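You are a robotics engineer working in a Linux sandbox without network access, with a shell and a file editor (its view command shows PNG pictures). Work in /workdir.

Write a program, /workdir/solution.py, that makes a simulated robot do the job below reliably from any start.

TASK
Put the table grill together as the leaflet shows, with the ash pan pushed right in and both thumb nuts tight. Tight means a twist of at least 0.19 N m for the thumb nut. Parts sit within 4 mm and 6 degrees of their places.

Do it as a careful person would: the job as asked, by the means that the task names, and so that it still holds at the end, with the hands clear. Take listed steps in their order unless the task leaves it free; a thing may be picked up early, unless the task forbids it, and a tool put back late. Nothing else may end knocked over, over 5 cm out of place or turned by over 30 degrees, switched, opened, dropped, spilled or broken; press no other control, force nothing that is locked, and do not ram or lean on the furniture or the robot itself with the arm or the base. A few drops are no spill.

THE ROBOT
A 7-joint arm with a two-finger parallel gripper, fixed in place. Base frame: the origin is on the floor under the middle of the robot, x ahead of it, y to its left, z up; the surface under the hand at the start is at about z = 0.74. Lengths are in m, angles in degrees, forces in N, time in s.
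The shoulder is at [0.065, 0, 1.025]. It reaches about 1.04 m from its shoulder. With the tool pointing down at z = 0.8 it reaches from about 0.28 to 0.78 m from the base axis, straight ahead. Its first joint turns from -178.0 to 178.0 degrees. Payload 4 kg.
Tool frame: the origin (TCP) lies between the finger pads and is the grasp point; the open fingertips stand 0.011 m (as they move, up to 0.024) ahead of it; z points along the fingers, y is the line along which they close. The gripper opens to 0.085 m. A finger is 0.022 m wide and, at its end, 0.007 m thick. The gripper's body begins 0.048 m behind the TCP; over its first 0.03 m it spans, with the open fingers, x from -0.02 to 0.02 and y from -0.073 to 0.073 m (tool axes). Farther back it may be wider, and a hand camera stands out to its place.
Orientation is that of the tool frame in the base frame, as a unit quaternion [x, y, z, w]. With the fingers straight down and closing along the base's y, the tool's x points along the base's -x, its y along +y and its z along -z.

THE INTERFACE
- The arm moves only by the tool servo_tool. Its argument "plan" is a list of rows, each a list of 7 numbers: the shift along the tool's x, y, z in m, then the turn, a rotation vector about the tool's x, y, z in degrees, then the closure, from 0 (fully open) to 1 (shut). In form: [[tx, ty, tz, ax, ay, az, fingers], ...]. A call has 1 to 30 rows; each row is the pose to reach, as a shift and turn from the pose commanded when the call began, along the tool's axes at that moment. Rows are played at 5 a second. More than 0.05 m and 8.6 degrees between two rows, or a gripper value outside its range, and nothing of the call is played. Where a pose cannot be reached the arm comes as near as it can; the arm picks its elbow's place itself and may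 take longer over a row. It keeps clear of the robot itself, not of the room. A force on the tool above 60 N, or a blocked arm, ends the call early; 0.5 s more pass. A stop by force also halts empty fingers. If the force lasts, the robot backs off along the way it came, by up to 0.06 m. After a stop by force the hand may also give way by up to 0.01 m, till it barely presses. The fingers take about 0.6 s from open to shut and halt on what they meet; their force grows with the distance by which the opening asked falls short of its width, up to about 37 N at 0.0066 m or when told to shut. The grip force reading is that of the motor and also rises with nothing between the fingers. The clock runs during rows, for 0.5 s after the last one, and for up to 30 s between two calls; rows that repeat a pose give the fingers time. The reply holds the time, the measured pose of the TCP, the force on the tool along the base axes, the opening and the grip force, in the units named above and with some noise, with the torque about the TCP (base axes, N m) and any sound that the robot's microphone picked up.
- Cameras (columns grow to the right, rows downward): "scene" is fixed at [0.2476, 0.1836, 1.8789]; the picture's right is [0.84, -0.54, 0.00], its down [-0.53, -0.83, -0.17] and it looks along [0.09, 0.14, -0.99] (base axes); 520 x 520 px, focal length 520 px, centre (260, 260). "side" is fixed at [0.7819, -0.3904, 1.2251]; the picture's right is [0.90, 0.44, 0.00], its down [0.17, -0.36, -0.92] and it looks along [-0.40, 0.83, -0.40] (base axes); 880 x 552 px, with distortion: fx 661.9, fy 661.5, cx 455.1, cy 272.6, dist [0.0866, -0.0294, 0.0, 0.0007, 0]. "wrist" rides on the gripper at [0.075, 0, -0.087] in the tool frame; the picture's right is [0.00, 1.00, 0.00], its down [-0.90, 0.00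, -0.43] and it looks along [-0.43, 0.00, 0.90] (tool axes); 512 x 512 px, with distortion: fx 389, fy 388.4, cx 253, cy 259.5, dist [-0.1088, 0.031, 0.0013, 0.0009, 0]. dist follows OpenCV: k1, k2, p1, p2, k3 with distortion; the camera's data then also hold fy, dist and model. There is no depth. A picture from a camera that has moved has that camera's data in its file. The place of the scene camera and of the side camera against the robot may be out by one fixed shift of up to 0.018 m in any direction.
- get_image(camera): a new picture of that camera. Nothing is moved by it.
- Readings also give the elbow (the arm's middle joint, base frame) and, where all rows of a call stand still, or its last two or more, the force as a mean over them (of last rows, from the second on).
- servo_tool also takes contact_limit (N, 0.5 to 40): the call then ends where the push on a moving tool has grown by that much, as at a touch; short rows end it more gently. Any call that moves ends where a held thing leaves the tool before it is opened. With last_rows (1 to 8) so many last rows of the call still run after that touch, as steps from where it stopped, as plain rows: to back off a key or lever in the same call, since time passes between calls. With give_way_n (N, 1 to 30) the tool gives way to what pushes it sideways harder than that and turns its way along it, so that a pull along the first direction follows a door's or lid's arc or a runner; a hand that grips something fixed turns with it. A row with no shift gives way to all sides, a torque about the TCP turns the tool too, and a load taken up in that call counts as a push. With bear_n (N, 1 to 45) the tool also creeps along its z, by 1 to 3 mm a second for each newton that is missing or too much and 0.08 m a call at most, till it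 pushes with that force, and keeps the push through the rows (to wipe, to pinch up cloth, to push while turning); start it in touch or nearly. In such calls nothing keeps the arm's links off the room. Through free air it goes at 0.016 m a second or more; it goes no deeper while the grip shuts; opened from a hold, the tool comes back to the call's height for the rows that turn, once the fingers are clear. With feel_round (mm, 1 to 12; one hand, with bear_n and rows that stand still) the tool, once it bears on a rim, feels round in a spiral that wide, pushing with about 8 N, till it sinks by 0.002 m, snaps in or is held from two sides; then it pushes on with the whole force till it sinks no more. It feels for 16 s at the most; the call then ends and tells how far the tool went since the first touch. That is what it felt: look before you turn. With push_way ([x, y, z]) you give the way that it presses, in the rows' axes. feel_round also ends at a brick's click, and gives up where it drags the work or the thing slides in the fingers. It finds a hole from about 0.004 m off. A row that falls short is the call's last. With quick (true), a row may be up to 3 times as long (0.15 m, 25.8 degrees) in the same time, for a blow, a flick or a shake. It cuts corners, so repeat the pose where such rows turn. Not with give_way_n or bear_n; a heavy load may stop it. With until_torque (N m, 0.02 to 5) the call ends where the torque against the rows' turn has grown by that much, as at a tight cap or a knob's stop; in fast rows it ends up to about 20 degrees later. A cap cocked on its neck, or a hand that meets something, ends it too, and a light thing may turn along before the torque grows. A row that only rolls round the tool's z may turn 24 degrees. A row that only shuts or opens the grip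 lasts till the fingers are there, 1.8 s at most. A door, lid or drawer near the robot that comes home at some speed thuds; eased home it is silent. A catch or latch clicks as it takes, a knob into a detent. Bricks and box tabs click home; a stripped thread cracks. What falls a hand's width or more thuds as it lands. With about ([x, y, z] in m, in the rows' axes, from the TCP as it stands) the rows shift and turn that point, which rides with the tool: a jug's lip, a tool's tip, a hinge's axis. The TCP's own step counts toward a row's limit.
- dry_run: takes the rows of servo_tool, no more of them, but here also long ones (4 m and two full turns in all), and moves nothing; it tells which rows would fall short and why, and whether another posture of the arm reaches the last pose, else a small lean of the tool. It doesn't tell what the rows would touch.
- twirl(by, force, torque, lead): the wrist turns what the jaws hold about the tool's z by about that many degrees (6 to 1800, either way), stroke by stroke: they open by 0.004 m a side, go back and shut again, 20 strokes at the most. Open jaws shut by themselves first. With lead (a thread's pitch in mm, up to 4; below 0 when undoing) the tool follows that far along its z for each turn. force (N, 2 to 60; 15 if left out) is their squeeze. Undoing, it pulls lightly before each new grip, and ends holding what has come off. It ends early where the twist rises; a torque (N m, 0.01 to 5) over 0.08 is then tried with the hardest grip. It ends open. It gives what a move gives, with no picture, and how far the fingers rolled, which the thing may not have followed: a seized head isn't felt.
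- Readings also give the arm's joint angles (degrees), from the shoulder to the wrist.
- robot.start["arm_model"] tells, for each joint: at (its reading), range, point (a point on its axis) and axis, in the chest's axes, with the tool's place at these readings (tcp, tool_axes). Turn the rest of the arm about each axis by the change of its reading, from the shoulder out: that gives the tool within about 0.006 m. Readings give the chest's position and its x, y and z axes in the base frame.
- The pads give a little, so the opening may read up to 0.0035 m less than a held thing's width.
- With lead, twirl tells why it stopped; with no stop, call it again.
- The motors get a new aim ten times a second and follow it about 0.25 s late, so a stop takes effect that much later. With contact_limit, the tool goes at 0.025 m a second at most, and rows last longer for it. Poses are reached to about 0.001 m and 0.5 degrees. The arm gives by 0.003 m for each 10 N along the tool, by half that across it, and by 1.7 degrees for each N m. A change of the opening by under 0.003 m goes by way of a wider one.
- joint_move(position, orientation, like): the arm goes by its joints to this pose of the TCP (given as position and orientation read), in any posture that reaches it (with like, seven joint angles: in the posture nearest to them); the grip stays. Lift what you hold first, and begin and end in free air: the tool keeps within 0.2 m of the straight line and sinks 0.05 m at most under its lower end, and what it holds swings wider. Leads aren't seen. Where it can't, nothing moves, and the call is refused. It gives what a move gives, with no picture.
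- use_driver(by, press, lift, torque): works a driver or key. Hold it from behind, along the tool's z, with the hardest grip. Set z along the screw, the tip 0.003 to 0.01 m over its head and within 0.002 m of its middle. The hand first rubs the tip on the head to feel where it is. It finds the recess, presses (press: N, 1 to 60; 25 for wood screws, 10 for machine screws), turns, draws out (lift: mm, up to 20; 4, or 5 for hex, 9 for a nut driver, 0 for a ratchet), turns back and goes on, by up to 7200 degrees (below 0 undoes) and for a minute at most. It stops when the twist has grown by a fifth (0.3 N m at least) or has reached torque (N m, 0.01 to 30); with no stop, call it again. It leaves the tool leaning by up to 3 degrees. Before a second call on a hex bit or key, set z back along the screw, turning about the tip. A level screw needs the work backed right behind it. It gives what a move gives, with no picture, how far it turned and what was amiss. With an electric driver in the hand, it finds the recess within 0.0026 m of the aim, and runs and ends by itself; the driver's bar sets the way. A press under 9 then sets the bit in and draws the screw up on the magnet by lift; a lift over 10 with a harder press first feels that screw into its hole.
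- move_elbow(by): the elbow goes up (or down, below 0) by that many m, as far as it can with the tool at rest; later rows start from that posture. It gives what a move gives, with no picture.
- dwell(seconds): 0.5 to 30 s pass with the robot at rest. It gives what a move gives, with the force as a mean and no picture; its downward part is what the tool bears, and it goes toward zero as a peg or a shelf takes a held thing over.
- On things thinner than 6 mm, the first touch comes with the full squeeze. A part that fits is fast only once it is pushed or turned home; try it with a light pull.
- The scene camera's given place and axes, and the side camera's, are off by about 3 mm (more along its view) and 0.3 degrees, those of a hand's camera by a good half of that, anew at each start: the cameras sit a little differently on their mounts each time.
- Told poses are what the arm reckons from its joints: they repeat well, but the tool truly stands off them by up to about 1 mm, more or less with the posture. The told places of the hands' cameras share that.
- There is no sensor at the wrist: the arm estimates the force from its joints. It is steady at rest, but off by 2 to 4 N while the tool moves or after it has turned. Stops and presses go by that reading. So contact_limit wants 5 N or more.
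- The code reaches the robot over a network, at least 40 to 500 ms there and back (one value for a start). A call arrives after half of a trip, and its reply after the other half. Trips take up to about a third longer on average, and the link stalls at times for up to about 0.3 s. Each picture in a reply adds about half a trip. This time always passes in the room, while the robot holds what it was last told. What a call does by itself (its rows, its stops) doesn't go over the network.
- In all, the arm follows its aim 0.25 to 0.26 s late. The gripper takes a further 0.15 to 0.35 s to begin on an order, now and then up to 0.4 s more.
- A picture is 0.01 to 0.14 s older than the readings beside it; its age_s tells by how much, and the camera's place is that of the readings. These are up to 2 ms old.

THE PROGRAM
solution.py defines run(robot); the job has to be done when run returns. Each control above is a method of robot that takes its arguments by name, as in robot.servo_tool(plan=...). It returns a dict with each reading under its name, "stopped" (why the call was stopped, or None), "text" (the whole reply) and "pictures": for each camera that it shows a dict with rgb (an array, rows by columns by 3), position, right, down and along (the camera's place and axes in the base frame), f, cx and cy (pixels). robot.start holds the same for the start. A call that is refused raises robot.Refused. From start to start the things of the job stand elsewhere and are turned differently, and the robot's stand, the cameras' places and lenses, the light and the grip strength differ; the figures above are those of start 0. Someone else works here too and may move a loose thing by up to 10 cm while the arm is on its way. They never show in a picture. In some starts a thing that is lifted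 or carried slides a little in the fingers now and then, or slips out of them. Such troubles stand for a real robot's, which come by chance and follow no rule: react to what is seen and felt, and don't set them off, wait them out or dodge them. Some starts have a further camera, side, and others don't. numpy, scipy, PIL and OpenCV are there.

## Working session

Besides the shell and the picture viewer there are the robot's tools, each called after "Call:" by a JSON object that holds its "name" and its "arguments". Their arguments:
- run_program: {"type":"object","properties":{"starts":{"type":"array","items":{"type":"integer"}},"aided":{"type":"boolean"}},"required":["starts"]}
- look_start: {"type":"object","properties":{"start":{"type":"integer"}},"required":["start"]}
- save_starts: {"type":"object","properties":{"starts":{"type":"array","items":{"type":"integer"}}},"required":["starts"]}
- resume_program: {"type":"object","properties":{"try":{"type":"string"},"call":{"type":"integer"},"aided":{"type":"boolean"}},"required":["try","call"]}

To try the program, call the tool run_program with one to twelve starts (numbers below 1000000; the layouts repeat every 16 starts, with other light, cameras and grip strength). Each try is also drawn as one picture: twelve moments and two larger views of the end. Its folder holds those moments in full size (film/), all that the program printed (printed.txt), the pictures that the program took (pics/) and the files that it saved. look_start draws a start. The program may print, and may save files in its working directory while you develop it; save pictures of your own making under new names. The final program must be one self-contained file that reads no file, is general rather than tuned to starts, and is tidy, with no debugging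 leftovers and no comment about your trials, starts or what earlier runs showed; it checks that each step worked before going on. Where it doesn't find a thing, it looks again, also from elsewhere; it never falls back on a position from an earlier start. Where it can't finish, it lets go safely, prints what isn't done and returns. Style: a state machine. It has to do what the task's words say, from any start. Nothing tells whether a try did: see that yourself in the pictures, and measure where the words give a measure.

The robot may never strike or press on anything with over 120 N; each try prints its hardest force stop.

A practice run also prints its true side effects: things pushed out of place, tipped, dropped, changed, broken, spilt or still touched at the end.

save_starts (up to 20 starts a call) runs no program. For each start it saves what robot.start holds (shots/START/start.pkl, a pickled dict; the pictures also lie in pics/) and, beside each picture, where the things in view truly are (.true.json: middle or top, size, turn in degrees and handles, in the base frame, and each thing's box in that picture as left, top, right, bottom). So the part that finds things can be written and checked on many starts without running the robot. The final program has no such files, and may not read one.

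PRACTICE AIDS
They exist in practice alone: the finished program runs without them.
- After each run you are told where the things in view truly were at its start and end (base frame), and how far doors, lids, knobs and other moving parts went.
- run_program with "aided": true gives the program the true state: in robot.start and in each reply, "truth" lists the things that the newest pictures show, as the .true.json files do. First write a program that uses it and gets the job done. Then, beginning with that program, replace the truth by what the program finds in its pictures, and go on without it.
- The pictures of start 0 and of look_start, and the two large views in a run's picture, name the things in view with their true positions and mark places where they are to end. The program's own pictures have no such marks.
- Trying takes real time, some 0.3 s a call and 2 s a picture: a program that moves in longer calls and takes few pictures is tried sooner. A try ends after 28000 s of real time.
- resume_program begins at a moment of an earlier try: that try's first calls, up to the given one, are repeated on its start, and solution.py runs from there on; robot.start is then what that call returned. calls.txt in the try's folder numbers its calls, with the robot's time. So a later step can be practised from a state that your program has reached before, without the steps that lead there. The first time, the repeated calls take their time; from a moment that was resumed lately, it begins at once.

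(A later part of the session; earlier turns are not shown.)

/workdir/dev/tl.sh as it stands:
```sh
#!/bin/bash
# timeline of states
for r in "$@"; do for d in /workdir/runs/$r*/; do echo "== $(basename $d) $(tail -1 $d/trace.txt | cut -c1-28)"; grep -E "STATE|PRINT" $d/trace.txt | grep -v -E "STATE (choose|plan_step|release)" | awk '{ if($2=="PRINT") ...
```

View /workdir/runs/012_start49/film.png

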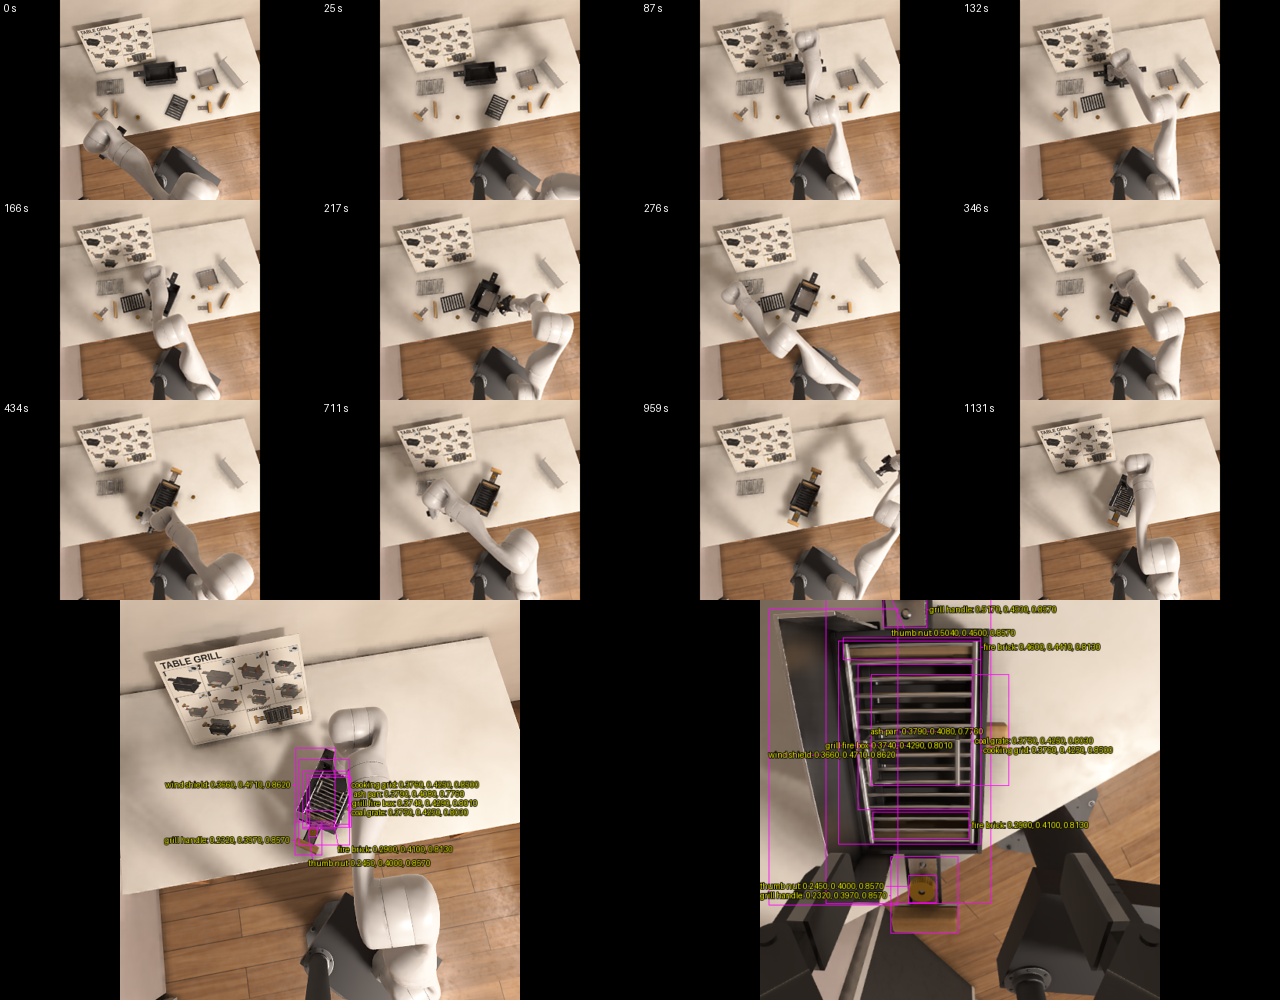

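```bash
cd /workdir/dev; ls; wc -l src/*.py; ./tl.sh 012 | head -250
```

```text
build.py
cam.py
dbg.py
err0.pkl
explib.py
fitbox.py
fitparts.py
lib.py
log0.pkl
log1.pkl
logs.py
meas.py
mont.py
pfit.py
src
src_012
t.py
t1.py
t10.py
t2.py
t3.py
t4.py
t5.py
t6.py
t7.py
t8.py
t9.py
tl.sh
tr.sh
tune.py
vbox.pkl
vbox2.pkl
x_debug.py
x_exp.py
x_survey.py
z.py
   90 src/a_geometry.py
  148 src/b_shapes.py
  207 src/c_vision.py
  144 src/c_vision2.py
  166 src/d_arm.py
  210 src/e_parts.py
  265 src/f_plan.py
  516 src/g_job.py
 1746 total
== 012_start49 1130.5 END real 1577 cpu 88 
[None] 0:survey 24:calibrate 55:take_stock 55:arrange [grate] 55:fetch 104:set_aside 118:arrange 118:slide_box [box] 173:arrange [pan] 173:fetch 197:line_up 206:slide_in 226:inspect [brick] 227:fetch 246:line_up 255:lower_in 264:inspect 266:fetch 286:line_up 296:lower_in 305:inspect [grate] 308:fetch 328:line_up 339:lower_in 347:back_out 351:line_up 357:lower_in 370:inspect [handle] 371:fetch 388:line_up 395:lower_in 403:inspect 405:fetch 427:line_up 437:lower_in 445:inspect [nut] 447:fetch 465:line_up 473:start_nut 476:tighten 676:inspect 678:fetch 695:line_up 
  !!698.3  line_up: the arm was stopped: stopped in row 9: the held thing left the tool; the commanded pose is now the measured one
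698:recover 701:seek 707:fetch 728:line_up 739:start_nut 742:tighten 948:inspect [shield] 949:fetch 971:line_up 994:lower_in 1004:inspect [grid] 1006:fetch 
  !!1034.9  fetch: the arm was stopped: stopped in row 6: the held thing left the tool; the commanded pose is now the measured one
1034:recover 1038:seek 1045:fetch 1069:set_aside 1088:fetch 1108:line_up 1117:lower_in 1125:inspect 1127:finish 
  !!1130.5  The grill is put together.

== 012_start50 1426.0 END real 2094 cpu 81 
[None] 0:survey 22:calibrate 54:take_stock 54:arrange [handle] 54:fetch 96:set_aside 107:arrange 107:slide_box [box] 162:arrange [pan] 162:fetch 179:line_up 188:slide_in 205:inspect [brick] 207:fetch 223:line_up 233:lower_in 242:inspect 243:fetch 261:set_aside 272:fetch 286:line_up 296:lower_in 305:inspect [grate] 306:fetch 323:line_up 333:lower_in 345:inspect [handle] 347:fetch 365:line_up 384:lower_in 391:inspect 392:fetch 418:line_up 431:lower_in 437:inspect [nut] 439:fetch 452:line_up 462:start_nut 465:tighten 994:inspect 995:fetch 1010:line_up 1018:start_nut 1021:tighten 1308:inspect [shield] 1310:fetch 1329:line_up 1337:lower_in 1346:inspect [grid] 1348:fetch 1370:set_aside 1387:fetch 1405:line_up 1415:lower_in 1421:inspect 1423:finish 
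  !!1426.0  The grill is put together.

== 012_start56  966.8 END real 1404 cpu 79 
[None] 0:survey 19:calibrate 47:take_stock 47:arrange [handle] 47:fetch 95:set_aside 113:arrange 113:slide_box [box] 175:arrange [pan] 175:fetch 195:set_aside 208:arrange 208:fetch 226:line_up 233:slide_in 250:inspect [brick] 251:fetch 266:line_up 274:lower_in 282:inspect 283:fetch 297:line_up 306:lower_in 314:inspect [grate] 316:fetch 322:fetch 325:fetch 339:line_up 348:lower_in 359:inspect [handle] 361:fetch 377:line_up 390:lower_in 397:inspect 398:fetch 416:line_up 423:lower_in 430:inspect [nut] 431:fetch 448:line_up 456:start_nut 459:tighten 660:inspect 661:fetch 677:line_up 683:start_nut 686:tighten 887:inspect [shield] 889:fetch 907:line_up 916:lower_in 924:inspect [grid] 925:fetch 945:line_up 956:lower_in 962:inspect 963:finish 
  !!966.8  The grill is put together.

== 012_start58 1029.0 END real 1482 cpu 78 
[None] 0:survey 26:calibrate 56:take_stock 56:arrange [handle] 56:fetch 100:set_aside 115:arrange 115:slide_box [box] 154:arrange [pan] 154:fetch 174:line_up 183:slide_in 201:inspect [brick] 202:fetch 219:line_up 228:lower_in 236:inspect 238:fetch 255:line_up 265:lower_in 273:inspect [grate] 275:fetch 
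  !!291.6  fetch: the fingers did not close on the part
291:recover 294:seek 302:fetch 321:line_up 330:lower_in 341:inspect [handle] 343:fetch 358:line_up 367:lower_in 374:inspect 375:fetch 397:line_up 413:lower_in 420:inspect [nut] 421:fetch 436:line_up 445:start_nut 448:tighten 647:inspect 649:fetch 664:line_up 672:start_nut 675:tighten 881:inspect [shield] 882:fetch 902:set_aside 916:fetch 935:line_up 949:lower_in 954:back_out 956:line_up 963:lower_in 968:back_out 970:line_up 975:lower_in 983:inspect [grid] 985:fetch 1004:line_up 1016:lower_in 1024:inspect 1026:finish 
  !!1029.0  The grill is put together.
```

```bash
cd /workdir/dev; cat src/g_job.py
```

```text
# ---------------------------------------------------------------------- the job

TIGHT = 0.28
PITCH = 1.0 * MM
MOST_TROUBLES, MOST_VISITS, LONGEST_TIME = 6, 90, 3000


class Job:
    """The state machine: every state is a method that returns the next state."""

    def __init__(self, robot):
        self.robot, self.arm, self.scene, self.optics = robot, Arm(robot), Scene(), Optics()
        self.views = []
        self.tasks = [(kind, index) for kind in STEPS for index in range(len(kind.seats))]
        self.thing = self.grip = self.held = self.place = self.seat = None
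        self.choice = self.wanted = self.origin = None
        self.unchecked = self.tight = False
        self.troubles = self.visits = self.misses = 0
        overview = robot.start["pictures"]["scene"]
        drop = (TABLE - overview["position"][2]) / overview["along"][2]
        self.middle = bearing(np.add(overview["position"], drop * np.array(overview["along"])))

    def run(self):
        state = self.survey
        while state:
            self.visits += 1
            if self.troubles > MOST_TROUBLES or self.visits > MOST_VISITS or self.arm.time > LONGEST_TIME:
                state = self.give_up
            try:
                state = state()
            except (Trouble, self.robot.Refused) as trouble:
                print(f"{state.__name__}: {trouble}")
                self.troubles += 1
                state = None if state == self.give_up else self.recover

    # ---- seeing

    def look(self):
        picture = self.robot.get_image(camera="wrist")["pictures"]["wrist"]
        return View(picture, self.arm.pose, self.arm.width, self.optics)

    def look_from(self, point, distance, roll):
        """A view of a point from above, the camera turned by roll against the arm's line."""
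        for lean in range(0, 50, 4):
            outward = turn("z", bearing(point))
            tool = shift(*point) @ outward @ turn("y", -lean) @ pointing_down(roll) @ shift(0.02, 0, -distance)
            if strain(tool) < 0.8:
                break
        self.travel(within_reach(tool))
        return self.look()

    def sweep(self, bearings, reach=0.54, lean=6):
        for angle in sorted(bearings, key=lambda a: a * np.sign(bearings.mean() - bearing(self.arm.pose[:3, 3]))):
            self.travel(shift(*(SHOULDER + reach * heading(angle))[:2], TABLE + 0.41)
                        @ turn("z", angle) @ turn("y", -lean) @ pointing_down(90))
            self.views.append(self.look())

    def cover(self):
        return moved(self.scene.box.pose, FIRE_BOX.corners)

    def whole_chart(self, cover=()):
        corners = [view.tool[:2, 3] + 0.42 * heading(angle)[:2] for view in self.views for angle in range(0, 360, 90)]
        return Chart(self.views, np.min(corners, 0), np.max(corners, 0), cover)

    def fitted(self, but):
        """The box and what sits in it, as things that may hide another."""
        return placed(other for other in self.scene.others(but) if other.seated)

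    def spot(self, thing, views, within=0.06):
        """Finds a thing that stands on the table near its known place; tells whether it is there."""
        is_box = thing.kind is BOX
        chart = Chart(views, thing.pose[:2, 3] - within - 0.12, thing.pose[:2, 3] + within + 0.12,
                      () if is_box else self.cover())
        found = find(thing.kind, chart, [] if is_box else self.scene.others(thing), near=(thing.pose, within))
        if not found or found[0][0] < LEAST_MERIT - 0.1 * is_box:
            return False
        pose = min(thing.twins(found[0][1].pose), key=lambda twin: apart(twin, thing.pose)[1])
        if is_box:
            self.move_box_to(pose)
        else:
            thing.pose = on_table(*pose[:2, 3], yaw_of(thing.pose if thing.kind is THUMB_NUT else pose))
        return True

    def holding(self):
        return self.held is not None and self.arm.width > max(MM, self.grip.width - 0.005)

    def measure_held(self, view, roll=0.0):
        """Fits the part in the fingers, also if it has slid; tells whether that worked."""
        if not self.holding():
            raise Trouble(f"the {self.thing.kind.name} is not in the fingers")
        pads = view.tool @ shift(z=self.grip.tip - 0.008)
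        play = 0.1 if self.grip.width < 0.006 else 0.6 + abs(roll) / 3
        match = fit_in_fingers(self.thing.shape, view.tool @ self.held, view, pads, play, self.fitted(self.thing))
        if match.quality > LEAST_QUALITY:
            self.held = inv(view.tool) @ match.pose
        self.thing.pose = view.tool @ self.held
        return match.quality > LEAST_QUALITY

    def measure_box(self, view):
        """Fits the box in a view; tells whether it is in its place, as far as the view shows."""
        box = self.scene.box
        match = Match(FIRE_BOX, on_table(*box.pose[:2, 3], yaw_of(box.pose)), [view],
                      spread(1.5, 1.5, 0.7, 0, 0, 0.3), blockers=placed([self.thing]) + self.fitted(box))
        if match.count > 60 and match.quality > LEAST_QUALITY:
            self.move_box_to(match.pose)
        return match.count <= 60 or match.quality > LEAST_QUALITY

    def move_box_to(self, pose):
        """Takes note of a new pose of the box, with all that is seated in it."""
        change = pose @ inv(self.scene.box.pose)
        for thing in self.scene.things:
            if thing.seated:
                thing.pose = change @ thing.pose

    def measure_seated(self, views):
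        """Fits the part at its seat and cocked in it; gives the likeliest fit."""
        thing, seated = self.thing, self.scene.box.pose @ self.seat
        guesses = [seated @ rest for rest in thing.kind.rests]
        guesses.append(shift(*0.01 * self.scene.box.pose[:3, :3] @ unit(thing.kind.entry)) @ seated)
        for way, axis in ((0, "y"), (1, "x")) * (thing.kind is not ASH_PAN):
            half = thing.shape.corners[..., way].max()
            angle = min(10, np.degrees(0.006 / half)) * (1 - 2 * way)
            for sign in (1, -1):
                pivot = shift(*sign * half * np.eye(3)[way])
                guesses.append(seated @ pivot @ turn(axis, sign * angle) @ inv(pivot))
        tilt = 0.3 if thing.kind is ASH_PAN else 2
        matches = [Match(thing.shape, guess, views, spread(1.5, 1.5, 1.5, tilt, tilt, 1), blockers=self.fitted(thing))
                   for guess in guesses]
        return max(matches, key=lambda match: match.quality + 0.06 * (matches.index(match) < len(thing.kind.rests)))

    # ---- moving

    def travel(self, goal):
        self.arm.raise_elbow()
        carried = self.thing if self.held is not None else None
        legs = self.scene.route(self.arm.pose, self.arm.roll, goal, self.arm.width, carried, self.held)
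        self.arm.follow(legs, *((0.04, 7.5) if carried is None else (0.03, 6.0)))

    def close_on(self, tool, grip):
        """Brings the open fingers round a thing and shuts them."""
        arm = self.arm
        arm.go(within_reach(backed_off(tool, 0.05)))
        if not any(arm.feel(tool, 7.0, 0.004) or apart(arm.pose, tool)[0] < 0.002 for _ in range(2)):
            raise Trouble("the fingers met something")
        arm.settle(tool, 0.8 * MM)
        arm.open_to(0)
        if not max(MM, grip.width - 0.004) < arm.width < grip.width + 0.004:
            raise Trouble("the fingers did not close on the part")

    def lower(self, tool, direction, past=0.0, limit=6.0):
        """Feels its way to a pose, or a little past it; gives how far it stayed short of it."""
        self.arm.feel(shift(*(past * direction)) @ tool, limit, 0.002)
        return (tool[:3, 3] - self.arm.pose[:3, 3]) @ direction

    def let_go(self, opening):
        self.held = None
        self.arm.open_to(opening)
        self.arm.go(within_reach(backed_off(self.arm.pose, 0.06)), 0.02)

    def seated_tool(self, offset):
        """The tool's pose with the held part at an offset (in the box's frame) from its seat."""
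        nudge = np.array(self.thing.kind.nudges[self.misses % len(self.thing.kind.nudges)]) * MM
        return self.scene.box.pose @ shift(*(offset + nudge)) @ self.seat @ inv(self.held)

    # ---- states: getting ready

    def survey(self):
        """Looks over the table until the fire box is found."""
        self.views = []
        for offsets in (np.arange(-66, 61, 21), np.array([-100, -83, 75, 92])):
            self.sweep(self.middle + offsets)
            chart = self.whole_chart()
            found = find(BOX, chart, [])
            if found and found[0][0] > LEAST_MERIT - 0.1:
                self.scene.box = Thing(BOX, found[0][1].pose)
                self.scene.box.seated = True
                self.scene.things = [self.scene.box] + [
                    Thing(LEAFLET, level @ LEAFLET_LEAN)
                    for score, level in chart.search(leaflet_stencil(), 1) if score > 0.7]
                return self.calibrate
        raise Trouble("the fire box is not in sight")

    def calibrate(self):
        """Views the box from four sides, to tell its front and to learn the camera's true mount."""
        box = self.scene.box
        close = [self.look_from(moved(box.pose, 0.105 * UP), distance, roll)
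                 for distance, roll in ((0.15, 125), (0.09, 45), (0.15, -35), (0.09, -115))]
        views = close + [view for view in self.views if view.sees(box.pose, box.shape.points).mean() > 0.6]
        match = calibrate_mount(FIRE_BOX, box.pose, views)
        turned = Match(FIRE_BOX, match.pose @ turn("z", 180), views, spread(1, 1, 0, 0, 0, 0.5))
        if turned.quality > match.quality:
            match = calibrate_mount(FIRE_BOX, turned.pose, views)
        if match.quality < 0.5:
            raise Trouble("the fire box does not look as it should")
        box.pose = match.pose
        self.views += close
        return self.take_stock

    def take_stock(self):
        """Finds all the parts, looking again from elsewhere for those that are missing."""
        scene = self.scene
        for first, reach, lean in ((-66, 0.54, 6), (-76, 0.56, 16), (-76, 0.42, 0)):
            if lean != 6 or not self.views:
                self.sweep(self.middle + np.arange(first, 65, 21), reach, lean)
            chart = self.whole_chart(self.cover())
            missing = []
            for kind in (ASH_PAN, COAL_GRATE, GRILL_HANDLE, THUMB_NUT, FIRE_BRICK, WIND_SHIELD, COOKING_GRID):
                count = len(kind.seats) - sum(thing.kind is kind for thing in scene.things)
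                found = [match for merit, match in find(kind, chart, scene.things, count)
                         if merit > LEAST_MERIT][:count] if count else []
                scene.things += [Thing(kind, match.pose) for match in found]
                missing += [kind.name] * (count - len(found))
            if not missing:
                break
        self.views = []
        if missing:
            raise Trouble("not in sight: " + ", ".join(missing))
        if scene.table is None:
            scene.outline_table(chart)
        return self.choose

    def choose(self):
        if not self.tasks:
            return self.finish
        if sum(bool(thing.kind.seats) for thing in self.scene.things) < sum(len(kind.seats) for kind in STEPS):
            return self.take_stock
        return self.arrange if self.tasks[0][0] is ASH_PAN else self.plan_step

    def arrange(self):
        """Makes room for the box to stand where the arm can do every step."""
        self.scene.box_way, self.grip, in_the_way = self.scene.box_plan()
        if not in_the_way:
            return self.slide_box if self.grip else self.plan_step
        moves = {thing: self.scene.relocation(thing, thing.kind.fitting, thing.kind.grips) for thing in in_the_way}
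        stuck = [thing for thing in in_the_way if not moves[thing]]
        if all(thing.burden > 3 for thing in stuck):
            for thing in in_the_way:
                if moves[thing]:
                    self.thing, self.place, (self.choice, self.wanted) = thing, None, moves[thing]
                    return self.fetch
        for thing in stuck:
            thing.burden *= 3
        if stuck[0].burden > 100:
            self.thing = stuck[0]
            raise Trouble(f"the {self.thing.kind.name} is in the way and can't be moved")
        return self.arrange

    def slide_box(self):
        """Leads the box over the table by one of its walls."""
        arm, box, grip, way = self.arm, self.scene.box, self.grip, self.scene.box_way
        self.thing, before = box, box.pose
        arm.open_to(grip.opening)
        self.travel(within_reach(backed_off(box.pose @ grip.pose, 0.07)))
        if not self.spot(box, [self.look()], 0.12):
            return self.seek_box
        if apart(before, box.pose)[0] > 0.006:
            return self.arrange
        self.close_on(box.pose @ grip.pose, grip)
        self.scene.slides += 1
        tools = paced(list(raised(box.pose @ inv(level_poses(way[0])) @ level_poses(way) @ grip.pose, 0.003)), 0.025, 12)
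        lag = 0.0
        for tool in tools + tools[-1:] * 2:
            arm.go(tool @ turn("z", lag), 0.008, 2.5)
            lag = arm.twist_in_fingers(grip.width)
            led = arm.pose @ turn("z", -lag) @ inv(grip.pose)
            box.pose = on_table(*led[:2, 3], yaw_of(led))
        arm.go(box.pose @ grip.pose, 0.008, 4.0)
        arm.open_to(grip.opening)
        arm.go(within_reach(raised(arm.pose, 0.1)))
        return self.arrange if self.spot(box, [self.look()], 0.05) else self.seek_box

    def plan_step(self):
        """Picks the part for the next seat; one that can't go straight there is first laid nearer."""
        scene, (kind, index) = self.scene, self.tasks[0]
        parts = scene.loose(kind)
        self.wanted = scene.usable_grips(parts[0], index)
        if not self.wanted:
            self.thing = scene.box
            raise Trouble(f"the hand does not get to the seat of the {kind.name}")
        options = [(pickup[0], part) for part in parts if (pickup := scene.pickup(part, self.wanted))]
        if options:
            self.thing, self.place, self.choice = min(options, key=lambda option: option[0])[1], index, self.wanted
            return self.fetch
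        neighbours = sorted((other for other in scene.loose() if other.kind is not kind),
                            key=lambda other: min(apart(other.pose, part.pose)[0] for part in parts))
        for thing in parts + neighbours[:4]:
            without = copy.copy(scene)
            without.things = scene.others(thing)
            if thing in parts:
                move = scene.relocation(thing, list(self.wanted))
            elif any(without.relocation(part, list(self.wanted)) for part in parts):
                move = scene.relocation(thing, thing.kind.fitting, thing.kind.grips)
            if move:
                self.thing, self.place, (self.choice, self.wanted) = thing, None, move
                return self.fetch
        self.thing = parts[0]
        raise Trouble(f"the {kind.name} is out of reach")

    # ---- states: fitting a part

    def fetch(self):
        """Looks at the part from close by, takes it and lifts it."""
        arm, thing, before = self.arm, self.thing, self.thing.pose
        _, grip, twin, roll = self.scene.pickup(thing, self.choice)
        self.grip = grip
        arm.open_to(grip.opening)
        self.travel(within_reach(backed_off(twin @ grip.rolled(roll))))
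        if not self.spot(thing, [self.look()]):
            return self.seek
        tool = thing.pose @ inv(before) @ twin @ grip.rolled(roll)
        distance, angle = apart(before, thing.pose)
        if distance > 0.012 or angle > 10 or strain(tool) > 1:
            return self.choose
        self.close_on(tool, grip)
        self.held, self.origin, self.misses = inv(grip.pose), tool @ inv(grip.rolled(roll)), 0
        lifted = within_reach(raised(arm.pose, 0.012))
        arm.follow([[arm.pose, lifted, within_reach(raised(lifted, 0.025))]], 0.012, 3.0)
        measured = self.measure_held(self.look(), roll)
        return self.line_up if measured and self.place is not None else self.set_aside

    def set_aside(self):
        """Sets the held part down at a free spot."""
        spots = (self.scene.free_spot(self.thing, self.held, self.grip.opening, choice)
                 for choice in (self.wanted, self.thing.kind.grips))
        spot = next((spot for spot in spots if spot is not None), self.origin)
        self.travel(raised(spot @ inv(self.held), 0.03))
        if self.measure_held(self.look()):
            self.arm.go(raised(spot @ inv(self.held), 0.012))
        self.lower(spot @ inv(self.held), -UP, 0.0015)
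        self.thing.pose = spot
        self.let_go(self.grip.opening)
        return self.choose

    def line_up(self):
        """Carries the part to its seat's entry, and measures it and the box in one picture."""
        arm, scene, thing, kind = self.arm, self.scene, self.thing, self.thing.kind
        cost, self.seat = min(((scene.seating_cost(thing, place, self.held, self.grip.width + LETTING_GO), place)
                               for place in thing.twins(kind.seats[self.place])), key=lambda option: option[0])
        if cost == np.inf:
            return self.set_aside
        if apart(arm.pose, self.seated_tool(kind.entry))[0] > 0.01:
            self.travel(self.seated_tool(kind.entry))
        for _ in range(3):
            view = self.look()
            if not self.measure_held(view):
                return self.set_aside
            if not self.measure_box(view):
                return self.seek_box
            distance, angle = apart(arm.pose, self.seated_tool(kind.entry))
            arm.settle(self.seated_tool(kind.entry))
            if distance < 0.004 and angle < 2.5:
                break
        return {ASH_PAN: self.slide_in, THUMB_NUT: self.start_nut}.get(kind, self.lower_in)

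    def back_out(self):
        """After a miss: back to the entry, to measure again."""
        if not self.arm.feel(self.seated_tool(self.thing.kind.entry), 20.0, 0.005) and self.holding():
            return self.release
        self.misses += 1
        if self.misses >= len(self.thing.kind.nudges):
            self.troubles += 1
            return self.set_aside
        return self.seek_box if self.misses == 2 and self.thing.kind is ASH_PAN else self.line_up

    def slide_in(self):
        """Slides the pan through the slot and pushes it right home."""
        arm, inward = self.arm, self.scene.box.pose[:3, 1]
        if not arm.feel(self.seated_tool((0, -0.085, 0.003)), 7.0, 0.003):
            return self.back_out
        if self.lower(self.seated_tool((0, -0.008, 0.0015)), inward, 0, 10.0) > 0.01:
            return self.back_out
        if self.lower(self.seated_tool((0, 0, 0.001)), inward, 0.0035, 7.0) > 0.002:
            return self.back_out
        return self.release

    def lower_in(self):
        """Lowers the part to just above its seat, or as near to it as the fingers can go."""
        thing = self.thing
        goal = self.seated_tool(thing.kind.short * UP)
        expected = goal @ self.held
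        if self.lower(goal, -UP) > 0.002:
            return self.back_out
        self.measure_held(self.look())
        distance, angle = apart(thing.pose, expected)
        return self.release if distance < 0.004 and angle < 4 else self.back_out

    def start_nut(self):
        """Lowers the nut over the stud's tip, down to the first thread."""
        if not 0.003 < self.lower(self.seated_tool((0, 0, 0)), -UP, 0, 5.0) < 0.0095:
            return self.back_out
        return self.tighten

    def tighten(self):
        """Runs the nut down, two turns at a time, until it holds the twist with two fresh grips."""
        arm, lowest = self.arm, self.seated_tool((0, 0, 0))[:3, 3]
        height, held_twist = arm.pose[2, 3] - lowest[2], 0
        self.held, self.thing.pose, self.unchecked = None, self.scene.box.pose @ self.seat, True
        for _ in range(9):
            arm.note(self.robot.twirl(by=720, force=15, torque=TIGHT, lead=PITCH / MM))
            arm.closure = closure_for(self.grip.width + 0.009)
            if arm.stopped and "torque" not in arm.stopped:
                break
            held_twist = held_twist + 1 if arm.stopped else 0
            if held_twist == 2:
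                self.tight = True
                return self.release
            height = max(height - 2 * PITCH * (not arm.stopped), 0)
            tool = shift(*lowest + height * UP) @ pointing_down(bearing(lowest) + FIRST_ROLL)
            arm.follow([swing(arm.pose, tool, arm.roll, 1.0)], 0.01, 7.5)
            arm.raise_elbow()
            arm.settle(tool, MM)
        raise Trouble("the thumb nut does not come tight")

    def release(self):
        self.thing.pose, self.unchecked = self.scene.box.pose @ self.seat, True
        self.let_go(self.grip.width + (0.012 if self.thing.kind is THUMB_NUT else LETTING_GO))
        return self.inspect

    def inspect(self):
        """Checks that the part sits in its seat; in doubt, also from other sides."""
        thing, box, kind = self.thing, self.scene.box, self.thing.kind
        self.arm.open_to(FULL_OPENING)
        side, views = posture(self.arm.pose)[2], []
        for turned in (0, 100, 190):
            views.append(self.look_from(thing.pose[:3, 3] + 0.02 * UP, 0.13, wrap(side - np.copysign(turned, side)))
                         if turned else self.look())
            self.measure_box(views[-1])
            match = self.measure_seated(views)
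            errors = [apart(match.pose, box.pose @ self.seat @ rest) for rest in kind.rests]
            standing_out = moved(inv(box.pose), match.pose[:3, 3])[1] - self.seat[1, 3] < -0.002
            if (match.quality > 0.4 and any(distance < 0.004 and angle < 5 for distance, angle in errors)
                    and not (kind is ASH_PAN and standing_out) and (kind is not THUMB_NUT or self.tight)):
                thing.pose, thing.seated = box.pose @ self.seat, True
                self.tasks.pop(0)
                self.troubles, self.visits, self.unchecked, self.tight = 0, 0, False, False
                return self.choose
        if match.quality <= 0.4:
            self.unchecked = False
            raise Trouble(f"the {kind.name} is not in its seat")
        thing.pose = match.pose
        return self.retake

    def retake(self):
        """Takes a part that sits badly in the fingers again, with the tool as it was at the seat."""
        thing, grip = self.thing, self.grip
        self.troubles += 1
        tool = self.scene.box.pose @ self.seat @ grip.pose
        tips = moved(thing.pose @ grip.pose, grip.tip * UP)
        tool = shift(*tips - moved(tool, grip.tip * UP)) @ tool
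        if not self.scene.hand_clear(tool, grip.width + LETTING_GO, thing, -MM):
            raise Trouble(f"the {thing.kind.name} sits badly and is out of the fingers' reach")
        self.arm.open_to(grip.width + LETTING_GO)
        self.travel(within_reach(backed_off(tool, 0.06)))
        self.close_on(tool, grip)
        self.held, self.unchecked = inv(tool) @ thing.pose, False
        on_thread = thing.kind is THUMB_NUT and apart(thing.pose, self.scene.box.pose @ self.seat)[0] < 0.007
        return self.tighten if on_thread else self.back_out

    # ---- states: when something is amiss

    def seek_box(self):
        """Looks for the box when it is not where it was."""
        box = self.scene.box
        self.arm.go(within_reach(raised(self.arm.pose, 0.03)))
        views = []
        for roll in (60, -60):
            views.append(self.look_from(moved(box.pose, 0.105 * UP), 0.22, roll))
            if self.spot(box, views, 0.13):
                return self.line_up if self.holding() and self.place is not None else self.choose
        raise Trouble("the fire box is not in sight")

    def seek(self):
        """Looks round for a part that is not where it was; else it is searched for all over the table."""
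        thing = self.thing
        self.arm.open_to(FULL_OPENING)
        thing.pose = on_table(*thing.pose[:2, 3], yaw_of(thing.pose))
        views = []
        for distance, roll in ((0.27, 70), (0.27, -70), (0.18, 0)):
            views.append(self.look_from(thing.pose[:3, 3], distance, roll))
            if self.spot(thing, views, 0.16):
                return self.choose
        self.scene.things.remove(thing)
        self.thing = None
        return self.choose

    def recover(self):
        """Keeps what is in the fingers; else opens them, draws back and looks again."""
        arm = self.arm
        if self.scene.table is None:
            return self.survey
        if self.holding():
            arm.go(within_reach(raised(arm.pose, 0.02)))
            return self.set_aside
        if self.held is not None:
            self.thing.pose, self.held = arm.pose @ self.held, None
        if self.grip and arm.width < self.grip.opening - 0.002:
            arm.open_to(self.grip.opening)
        arm.go(within_reach(backed_off(arm.pose, 0.05)))
        if self.thing is None or self.thing.seated:
            return self.seek_box
        return self.inspect if self.unchecked else self.seek

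    def finish(self):
        self.arm.go(within_reach(raised(self.arm.pose, 0.08)))
        print("The grill is put together.")

    def give_up(self):
        """Sets down what is held, draws the hand back and tells what is left."""
        print("Not done: " + (", ".join(kind.name for kind, _ in self.tasks) or "drawing the hand back"))
        if self.holding():
            self.arm.feel(raised(self.arm.pose, TABLE - (self.arm.pose @ self.held)[2, 3] - 0.002), 6.0, 0.004)
        self.let_go(self.grip.opening if self.grip else FULL_OPENING)


def run(robot):
    Job(robot).run()
```

```bash
cd /workdir/dev; cat src/a_geometry.py src/d_arm.py; cat x_debug.py; cat tr.sh tl.sh
```

```text
"""Puts the table grill together in the leaflet's order.

Every part is found by matching its shape to pictures of the hand camera, is
measured again in the fingers, set in place under a force guard and looked at
afterwards. Lengths are in metres, except in the part drawings (millimetres).
"""
import copy
import functools
import itertools

import cv2
import numpy as np
from scipy.spatial.transform import Rotation

MM = 0.001
TABLE = 0.74
inv = np.linalg.inv
norm = np.linalg.norm


class Trouble(Exception):
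    """A step did not go as planned."""


# ---------------------------------------------------------------- poses (4 x 4)

def frame(rotation=np.eye(3), position=(0, 0, 0)):
    pose = np.eye(4)
    pose[:3, :3], pose[:3, 3] = rotation, position
    return pose


def shift(x=0.0, y=0.0, z=0.0):
    return frame(position=(x, y, z))


def turn(axis, degrees):
    return frame(Rotation.from_euler(axis, degrees, degrees=True).as_matrix())


def twist(step):
    """The pose for a shift and a rotation vector (radians)."""
    return frame(Rotation.from_rotvec(step[3:]).as_matrix(), step[:3])


def untwist(pose):
    return np.r_[pose[:3, 3], Rotation.from_matrix(pose[:3, :3]).as_rotvec()]


def on_table(x, y, yaw):
    return shift(x, y, TABLE) @ turn("z", yaw)


def pointing_down(yaw=0.0):
    """The tool straight down, its x (the camera's side) turned by yaw."""
    return turn("z", yaw) @ turn("x", 180)


def raised(pose, height):
    return shift(z=height) @ pose


def moved(pose, points):
    return np.asarray(points) @ pose[:3, :3].T + pose[:3, 3]


def yaw_of(pose):
    return np.degrees(np.arctan2(pose[1, 0], pose[0, 0]))


def wrap(degrees):
    return (degrees + 180) % 360 - 180


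def unit(vectors):
    return vectors / np.maximum(norm(vectors, axis=-1, keepdims=True), 1e-12)


def heading(degrees):
    return np.array([np.cos(np.radians(degrees)), np.sin(np.radians(degrees)), 0.0])


def apart(first, second):
    """The distance and the angle (degrees) between two poses."""
    step = untwist(inv(first) @ second)
    return norm(step[:3]), np.degrees(norm(step[3:]))


def between(first, second, share):
    return first @ twist(share * untwist(inv(first) @ second))
# ---------------------------------------------------------------------- the arm

SHOULDER = np.array([0.065, 0.0, 1.025])
UPPER_ARM, FOREARM, HAND = 0.4208, 0.3143, 0.3095
FULL_OPENING = 0.0853
LONGEST_REACH = 0.722
PAD_WIDTH = 0.022


def wrist_of(pose):
    """The wrist's centre, counted from the shoulder."""
    return pose[..., :3, 3] - HAND * pose[..., :3, 2] - SHOULDER


def bearing(point):
    return np.degrees(np.arctan2(point[1] - SHOULDER[1], point[0] - SHOULDER[0]))


def radius(point):
    return norm(point[:2] - SHOULDER[:2])


def posture(pose):
    """Reach, wrist bend and wrist roll (degrees) of tool poses, elbow upright."""
    wrist = wrist_of(pose)
    reach = norm(wrist, axis=-1)
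    line = unit(wrist)
    rise = unit(np.array([0, 0, 1.0]) - line * line[..., 2:])
    foot = (UPPER_ARM ** 2 - FOREARM ** 2 + reach ** 2) / (2 * reach)
    height = np.sqrt(np.maximum(UPPER_ARM ** 2 - foot ** 2, 0))
    forearm = unit(wrist - line * foot[..., None] - rise * height[..., None])
    bend = np.arccos(np.clip((forearm * pose[..., :3, 2]).sum(-1), -1, 1))
    roll = np.arctan2((forearm * pose[..., :3, 1]).sum(-1),
                      (forearm * pose[..., :3, 0]).sum(-1))
    return reach, np.degrees(bend), np.degrees(roll)


def strain(pose):
    """0 for poses that the arm takes with ease, 1 at the end of its range."""
    reach, bend, roll = posture(pose)
    return np.maximum.reduce([(reach - 0.66) / (LONGEST_REACH - 0.66), (0.36 - reach) / 0.08,
                              (bend - 100) / 12, (30 - bend) / 18,
                              (np.abs(roll) - 140) / 28, np.zeros_like(reach)])


def yaw_and_lean(pose):
    """Splits the tool's orientation into a turn about the vertical and a lean."""
    axis = np.cross([0, 0, -1.0], pose[:3, 2])
    lean = unit(axis) * np.arctan2(norm(axis), -pose[2, 2])
    return yaw_of(frame(Rotation.from_rotvec(-lean).as_matrix()) @ pose), lean


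def within_reach(pose):
    """The pose, drawn towards the shoulder if the arm is too short for it."""
    wrist = wrist_of(pose)
    room = np.sqrt(max(LONGEST_REACH ** 2 - wrist[2] ** 2, 0))
    excess = max(norm(wrist[:2]) - room, 0)
    return shift(*(-excess * unit(wrist[:2]))) @ pose


def straight(start, goal):
    return [between(start, goal, share) for share in np.linspace(0, 1, 9)]


def swing(start, goal, roll, widest):
    """A way round the shoulder that does not wind the wrist past its stop."""
    ends = []
    for pose in (start, goal):
        yaw, lean = yaw_and_lean(pose)
        place = pose[:3, 3]
        wrist = bearing(wrist_of(pose) + SHOULDER)
        ends.append(np.r_[bearing(place), radius(place), place[2], wrist + wrap(yaw - wrist), lean])
    ends[0][3] += 360 * round((roll - ends[0][3] + ends[0][0]) / 360)
    way = []
    for share in np.linspace(0, 1, 25):
        angle, out, height, yaw, *lean = ends[0] + share * (ends[1] - ends[0])
        out -= max(out - widest, 0) * min(1, 4 * share, 4 * (1 - share))
        place = np.r_[SHOULDER[:2] + out * heading(angle)[:2], height]
        pose = frame(Rotation.from_rotvec(lean).as_matrix(), place) @ pointing_down(yaw)
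        way.append(within_reach(pose))
    return way


def paced(way, step, angle):
    """Rows along a way, at most step and angle apart, eased at both ends."""
    gaps = np.array([apart(a, b) for a, b in zip(way, way[1:])])
    marks = np.r_[0, np.cumsum(np.maximum(gaps[:, 0] / step, gaps[:, 1] / angle) + 1e-9)]
    for count in range(1, 300):
        pace = np.minimum(1, 0.4 * np.minimum(np.arange(count) + 1, count - np.arange(count)))
        if pace.sum() >= marks[-1]:
            break
    places = np.interp(np.cumsum(pace) / pace.sum() * marks[-1], marks, np.arange(len(way)))
    return [between(way[k], way[k + 1], place - k)
            for place, k in zip(places, np.minimum(places.astype(int), len(way) - 2))]


def closure_for(width):
    return float(np.clip(1 - width / FULL_OPENING, 0, 1))


class Arm:
    """Moves the tool in base coordinates and keeps the latest readings."""

    def __init__(self, robot):
        self.robot = robot
        self.closure = 0.0
        self.note(robot.start)

    def note(self, reply):
        self.pose = frame(Rotation.from_quat(reply["orientation"]).as_matrix(), reply["position"])
        self.width, self.torque, self.time = reply["width"], reply["wrist_torque"], reply["time_s"]
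        self.swivel, self.roll = reply["joint angles"][2], reply["joint angles"][6]
        self.stopped = reply["stopped"]
        return reply

    def row(self, pose):
        step = untwist(inv(self.pose) @ pose)
        return [float(value) for value in (*step[:3], *np.degrees(step[3:]), self.closure)]

    def play(self, poses, **options):
        """Runs through the poses; tells whether it got to the end."""
        for first in range(0, len(poses), 30):
            plan = [self.row(pose) for pose in poses[first:first + 30]]
            self.note(self.robot.servo_tool(plan=plan, **options))
            if self.stopped:
                return False
        return True

    def follow(self, legs, step=0.04, angle=7.5):
        rows = [pose for way in legs for pose in paced(way, step, angle)]
        if not self.play(rows + rows[-1:]):
            raise Trouble(f"the arm was stopped: {self.stopped}")

    def go(self, goal, step=0.03, angle=6.0):
        self.follow([straight(self.pose, goal)], step, angle)

    def settle(self, goal, tolerance=0.5 * MM):
        """Takes out what is left between the tool and a pose in free air."""
        for _ in range(3):
            distance, angle = apart(self.pose, goal)
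            if distance < tolerance and angle < 0.35:
                return
            self.go(goal, 0.015, 3.0)
        if apart(self.pose, goal)[0] > 4 * MM:
            raise Trouble("the arm does not reach its pose")

    def feel(self, goal, limit=6.0, step=2.5 * MM):
        """Moves slowly until a touch; tells whether the way was free."""
        distance, angle = apart(self.pose, goal)
        count = int(np.ceil(max(distance / step, angle / 2, 1)))
        rows = [between(self.pose, goal, k / count) for k in range(1, count + 1)]
        return self.play(rows, contact_limit=limit)

    def open_to(self, width):
        self.closure = closure_for(width)
        self.play([self.pose])

    def twist_in_fingers(self, thickness):
        """By how many degrees about the vertical a gripped wall has pried the fingers apart."""
        angle = np.arctan2(self.width, PAD_WIDTH) - np.arcsin(thickness / np.hypot(self.width, PAD_WIDTH))
        return np.sign(self.torque[2]) * max(np.degrees(angle), 0)

    def raise_elbow(self):
        """Keeps the elbow upright, as the planning takes it to be."""
        if abs(self.swivel) > 30:
            self.note(self.robot.move_elbow(by=0.2))
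import pickle,time,traceback,sys
LONGEST_TIME=1600
_LOG=open('trace.txt','w'); _D=dict(views=[],matches=[],t=0.0,truth=None,job=None,depth=0,state='')
def _w(*a): print('%6.1f'%_D['t'],*a,file=_LOG,flush=True)
_print=print
def print(*a,**k):
    if 'file' in k: return _print(*a,**k)
    _w('PRINT',*a); _print(*[str(x)[:150] for x in a],**k)
np.set_printoptions(precision=2,suppress=True,linewidth=200)
_SH={FIRE_BOX:'box',PAN:'pan',BRICK:'brick',GRATE:'grate',HANDLE:'handle',NUT:'nut',SHIELD:'shield',GRID:'grid'}
def _six(P): return untwist(P)*[1e3,1e3,1e3,57.3,57.3,57.3]
class _Robot:
    def __init__(s,r): s.r=r; s.start=r.start; s.Refused=r.Refused; s.n=0
    def __getattr__(s,name):
        def call(**k):
            rep=getattr(s.r,name)(**k); s.n+=1; _D['t']=rep.get('time_s',_D['t'])
            if rep.get('truth'): _D['truth']=rep['truth']
            if name!='get_image':
                kk={a:(len(b) if a=='plan' else b) for a,b in k.items()}
                extra=[l for l in rep['text'].split('\n') if not any(l.startswith(x) for x in ('time_s','position','orientation','wrist_','width','gripper_force','joint angles','elbow','chest','truth'))]
                _w('  #%d'%s.n,name,kk,'p',np.array(rep['position'])*1e3,'F',np.array(rep['wrist_force']),'T%.2f'%rep['wrist_torque'][2],'w%.1f'%(rep['width']*1e3),'q',np.array(rep['joint angles']).round().astype(int)[[2,3,5,6]],'|',(rep['stopped'] or '')[:60 if name=='servo_tool' else 300],' '.join(l for l in extra if not l.startswith(('joints allow','mean force','stopped in row')))[:400])
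            return rep
        return call
_NM={'ash pan':'drawer','fire brick':'brick','coal grate':'grate','handle':'handle','thumb nut':'nut','wind shield':'shield','cooking grid':'grid','fire box':'body'}
def _tr():
    j=_D['job']
    if not(j and j.thing and _D['truth']): return ''
    try:
        L=[t for t in _D['truth'] if 'centre' in t or 'middle' in t]; P=j.thing.pose if j.held is None else j.arm.pose@j.held
        c=moved(P,j.thing.shape.corners.reshape(-1,3)); c=(c.min(0)+c.max(0))/2
        t=min(L,key=lambda t:norm(np.array(t.get('centre',t.get('middle')))-c))
        return 'TRUE '+' '.join(str(v) for k,v in t.items() if k not in('size','box','handles'))[:110]+' mine %s'%(c*1e3).round(1)
    except Exception as e: return repr(e)
_vi=View.__init__
def _view(s,picture,tool,width,err):
    _vi(s,picture,tool,width,err); s.id=len(_D['views'])
    _D['views'].append(dict({k:v for k,v in picture.items() if k!='rgb'},png=cv2.imencode('.png',picture['rgb'])[1],tool=tool,width=width,state=_D['state'],t=_D['t'],truth=_D['truth'],err=err.mount_error.copy())); _w('  view',s.id,_tr())
View.__init__=_view
_mi=Match.__init__
def _match(s,shape,guess,views,unsure,about=None,blockers=(),mount_spread=None):
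    _mi(s,shape,guess,views,unsure,about,blockers,mount_spread)
    s.rec=dict(shape=_SH.get(shape),guess=guess,pose=s.pose,views=[v.id for v in views],unsure=unsure,about=about,blockers=[(_SH.get(a),b) for a,b in blockers if a in _SH],quality=s.quality,state=_D['state'],err=views[0].optics.mount_error.copy())
    if not _D['depth']: _note(s)
def _note(s,x=''):
    r=s.rec; _D['matches'].append(r); A=r['about'] if r['about'] is not None and not x else r['guess']
    _w('  match',len(_D['matches'])-1,r['shape'],'v',r['views'],'q%.2f n%d'%(s.quality,s.count),x,'d',_six(inv(A)@s.pose@inv(r['guess'])@A),'at',np.r_[s.pose[:3,3]*1e3,yaw_of(s.pose)])
Match.__init__=_match
_find=find
def find(*a,**k):
    _D['depth']+=1
    try: F=_find(*a,**k)
    finally: _D['depth']-=1
    for merit,m in F[:(a[3] if len(a)>3 else 1)+1]: _note(m,'merit %.2f'%merit)
    return F
def _wrap(name):
    f=getattr(Job,name)
    def g(self):
        _D['state']=name; _w('STATE',name,self.thing.kind.name if self.thing else '','place',self.place,'grip',(self.grip.lean,round(self.grip.width*1e3)) if self.grip else '')
        return f(self)
    g.__name__=name; setattr(Job,name,g)
import inspect as _ins
for _n,_f in list(vars(Job).items()):
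    if callable(_f) and not _n.startswith('_') and _n not in ('run','look','whole_chart','pickup','cover','holding','fitted') and len(_ins.signature(_f).parameters)==1: _wrap(_n)
def run(robot):
    t=time.time(); job=Job(_Robot(robot)); _D['job']=job
    try: job.run()
    except Exception: _w(traceback.format_exc()); _print(traceback.format_exc()[-900:])
    _w('END real %.0f cpu %.0f'%(time.time()-t,time.process_time()),'err',job.optics.mount_error*[1e3,1e3,1e3,57.3,57.3,57.3])
    pickle.dump(dict(views=_D['views'],matches=_D['matches'],things=[(t.kind.name,t.pose,t.seated) for t in job.scene.things]),open('dbg.pkl','wb'))
#!/bin/bash
# trace between times: tr.sh run t0 t1 [regex]
awk -v a=$2 -v b=$3 '$1>=a&&$1<=b' /workdir/runs/$1*/trace.txt | grep -E "${4:-.}" | sed "s/  */ /g; s/servo_tool {'plan': /s/; s/, 'contact_limit':/ cl/; s/the force on the tool.*//; s/\[ /[/g" | cut -c1-${5:-170}
#!/bin/bash
# timeline of states
for r in "$@"; do for d in /workdir/runs/$r*/; do echo "== $(basename $d) $(tail -1 $d/trace.txt | cut -c1-28)"; grep -E "STATE|PRINT" $d/trace.txt | grep -v -E "STATE (choose|plan_step|release)" | awk '{ if($2=="PRINT"){$2="";printf "\n  !!%s\n",$0} else {k=$4; if($5!="place")k=$5; if(k!=last){printf "[%s] ",k; last=k}; printf "%d:%s ", $1,$3}}'; echo; done; done
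```

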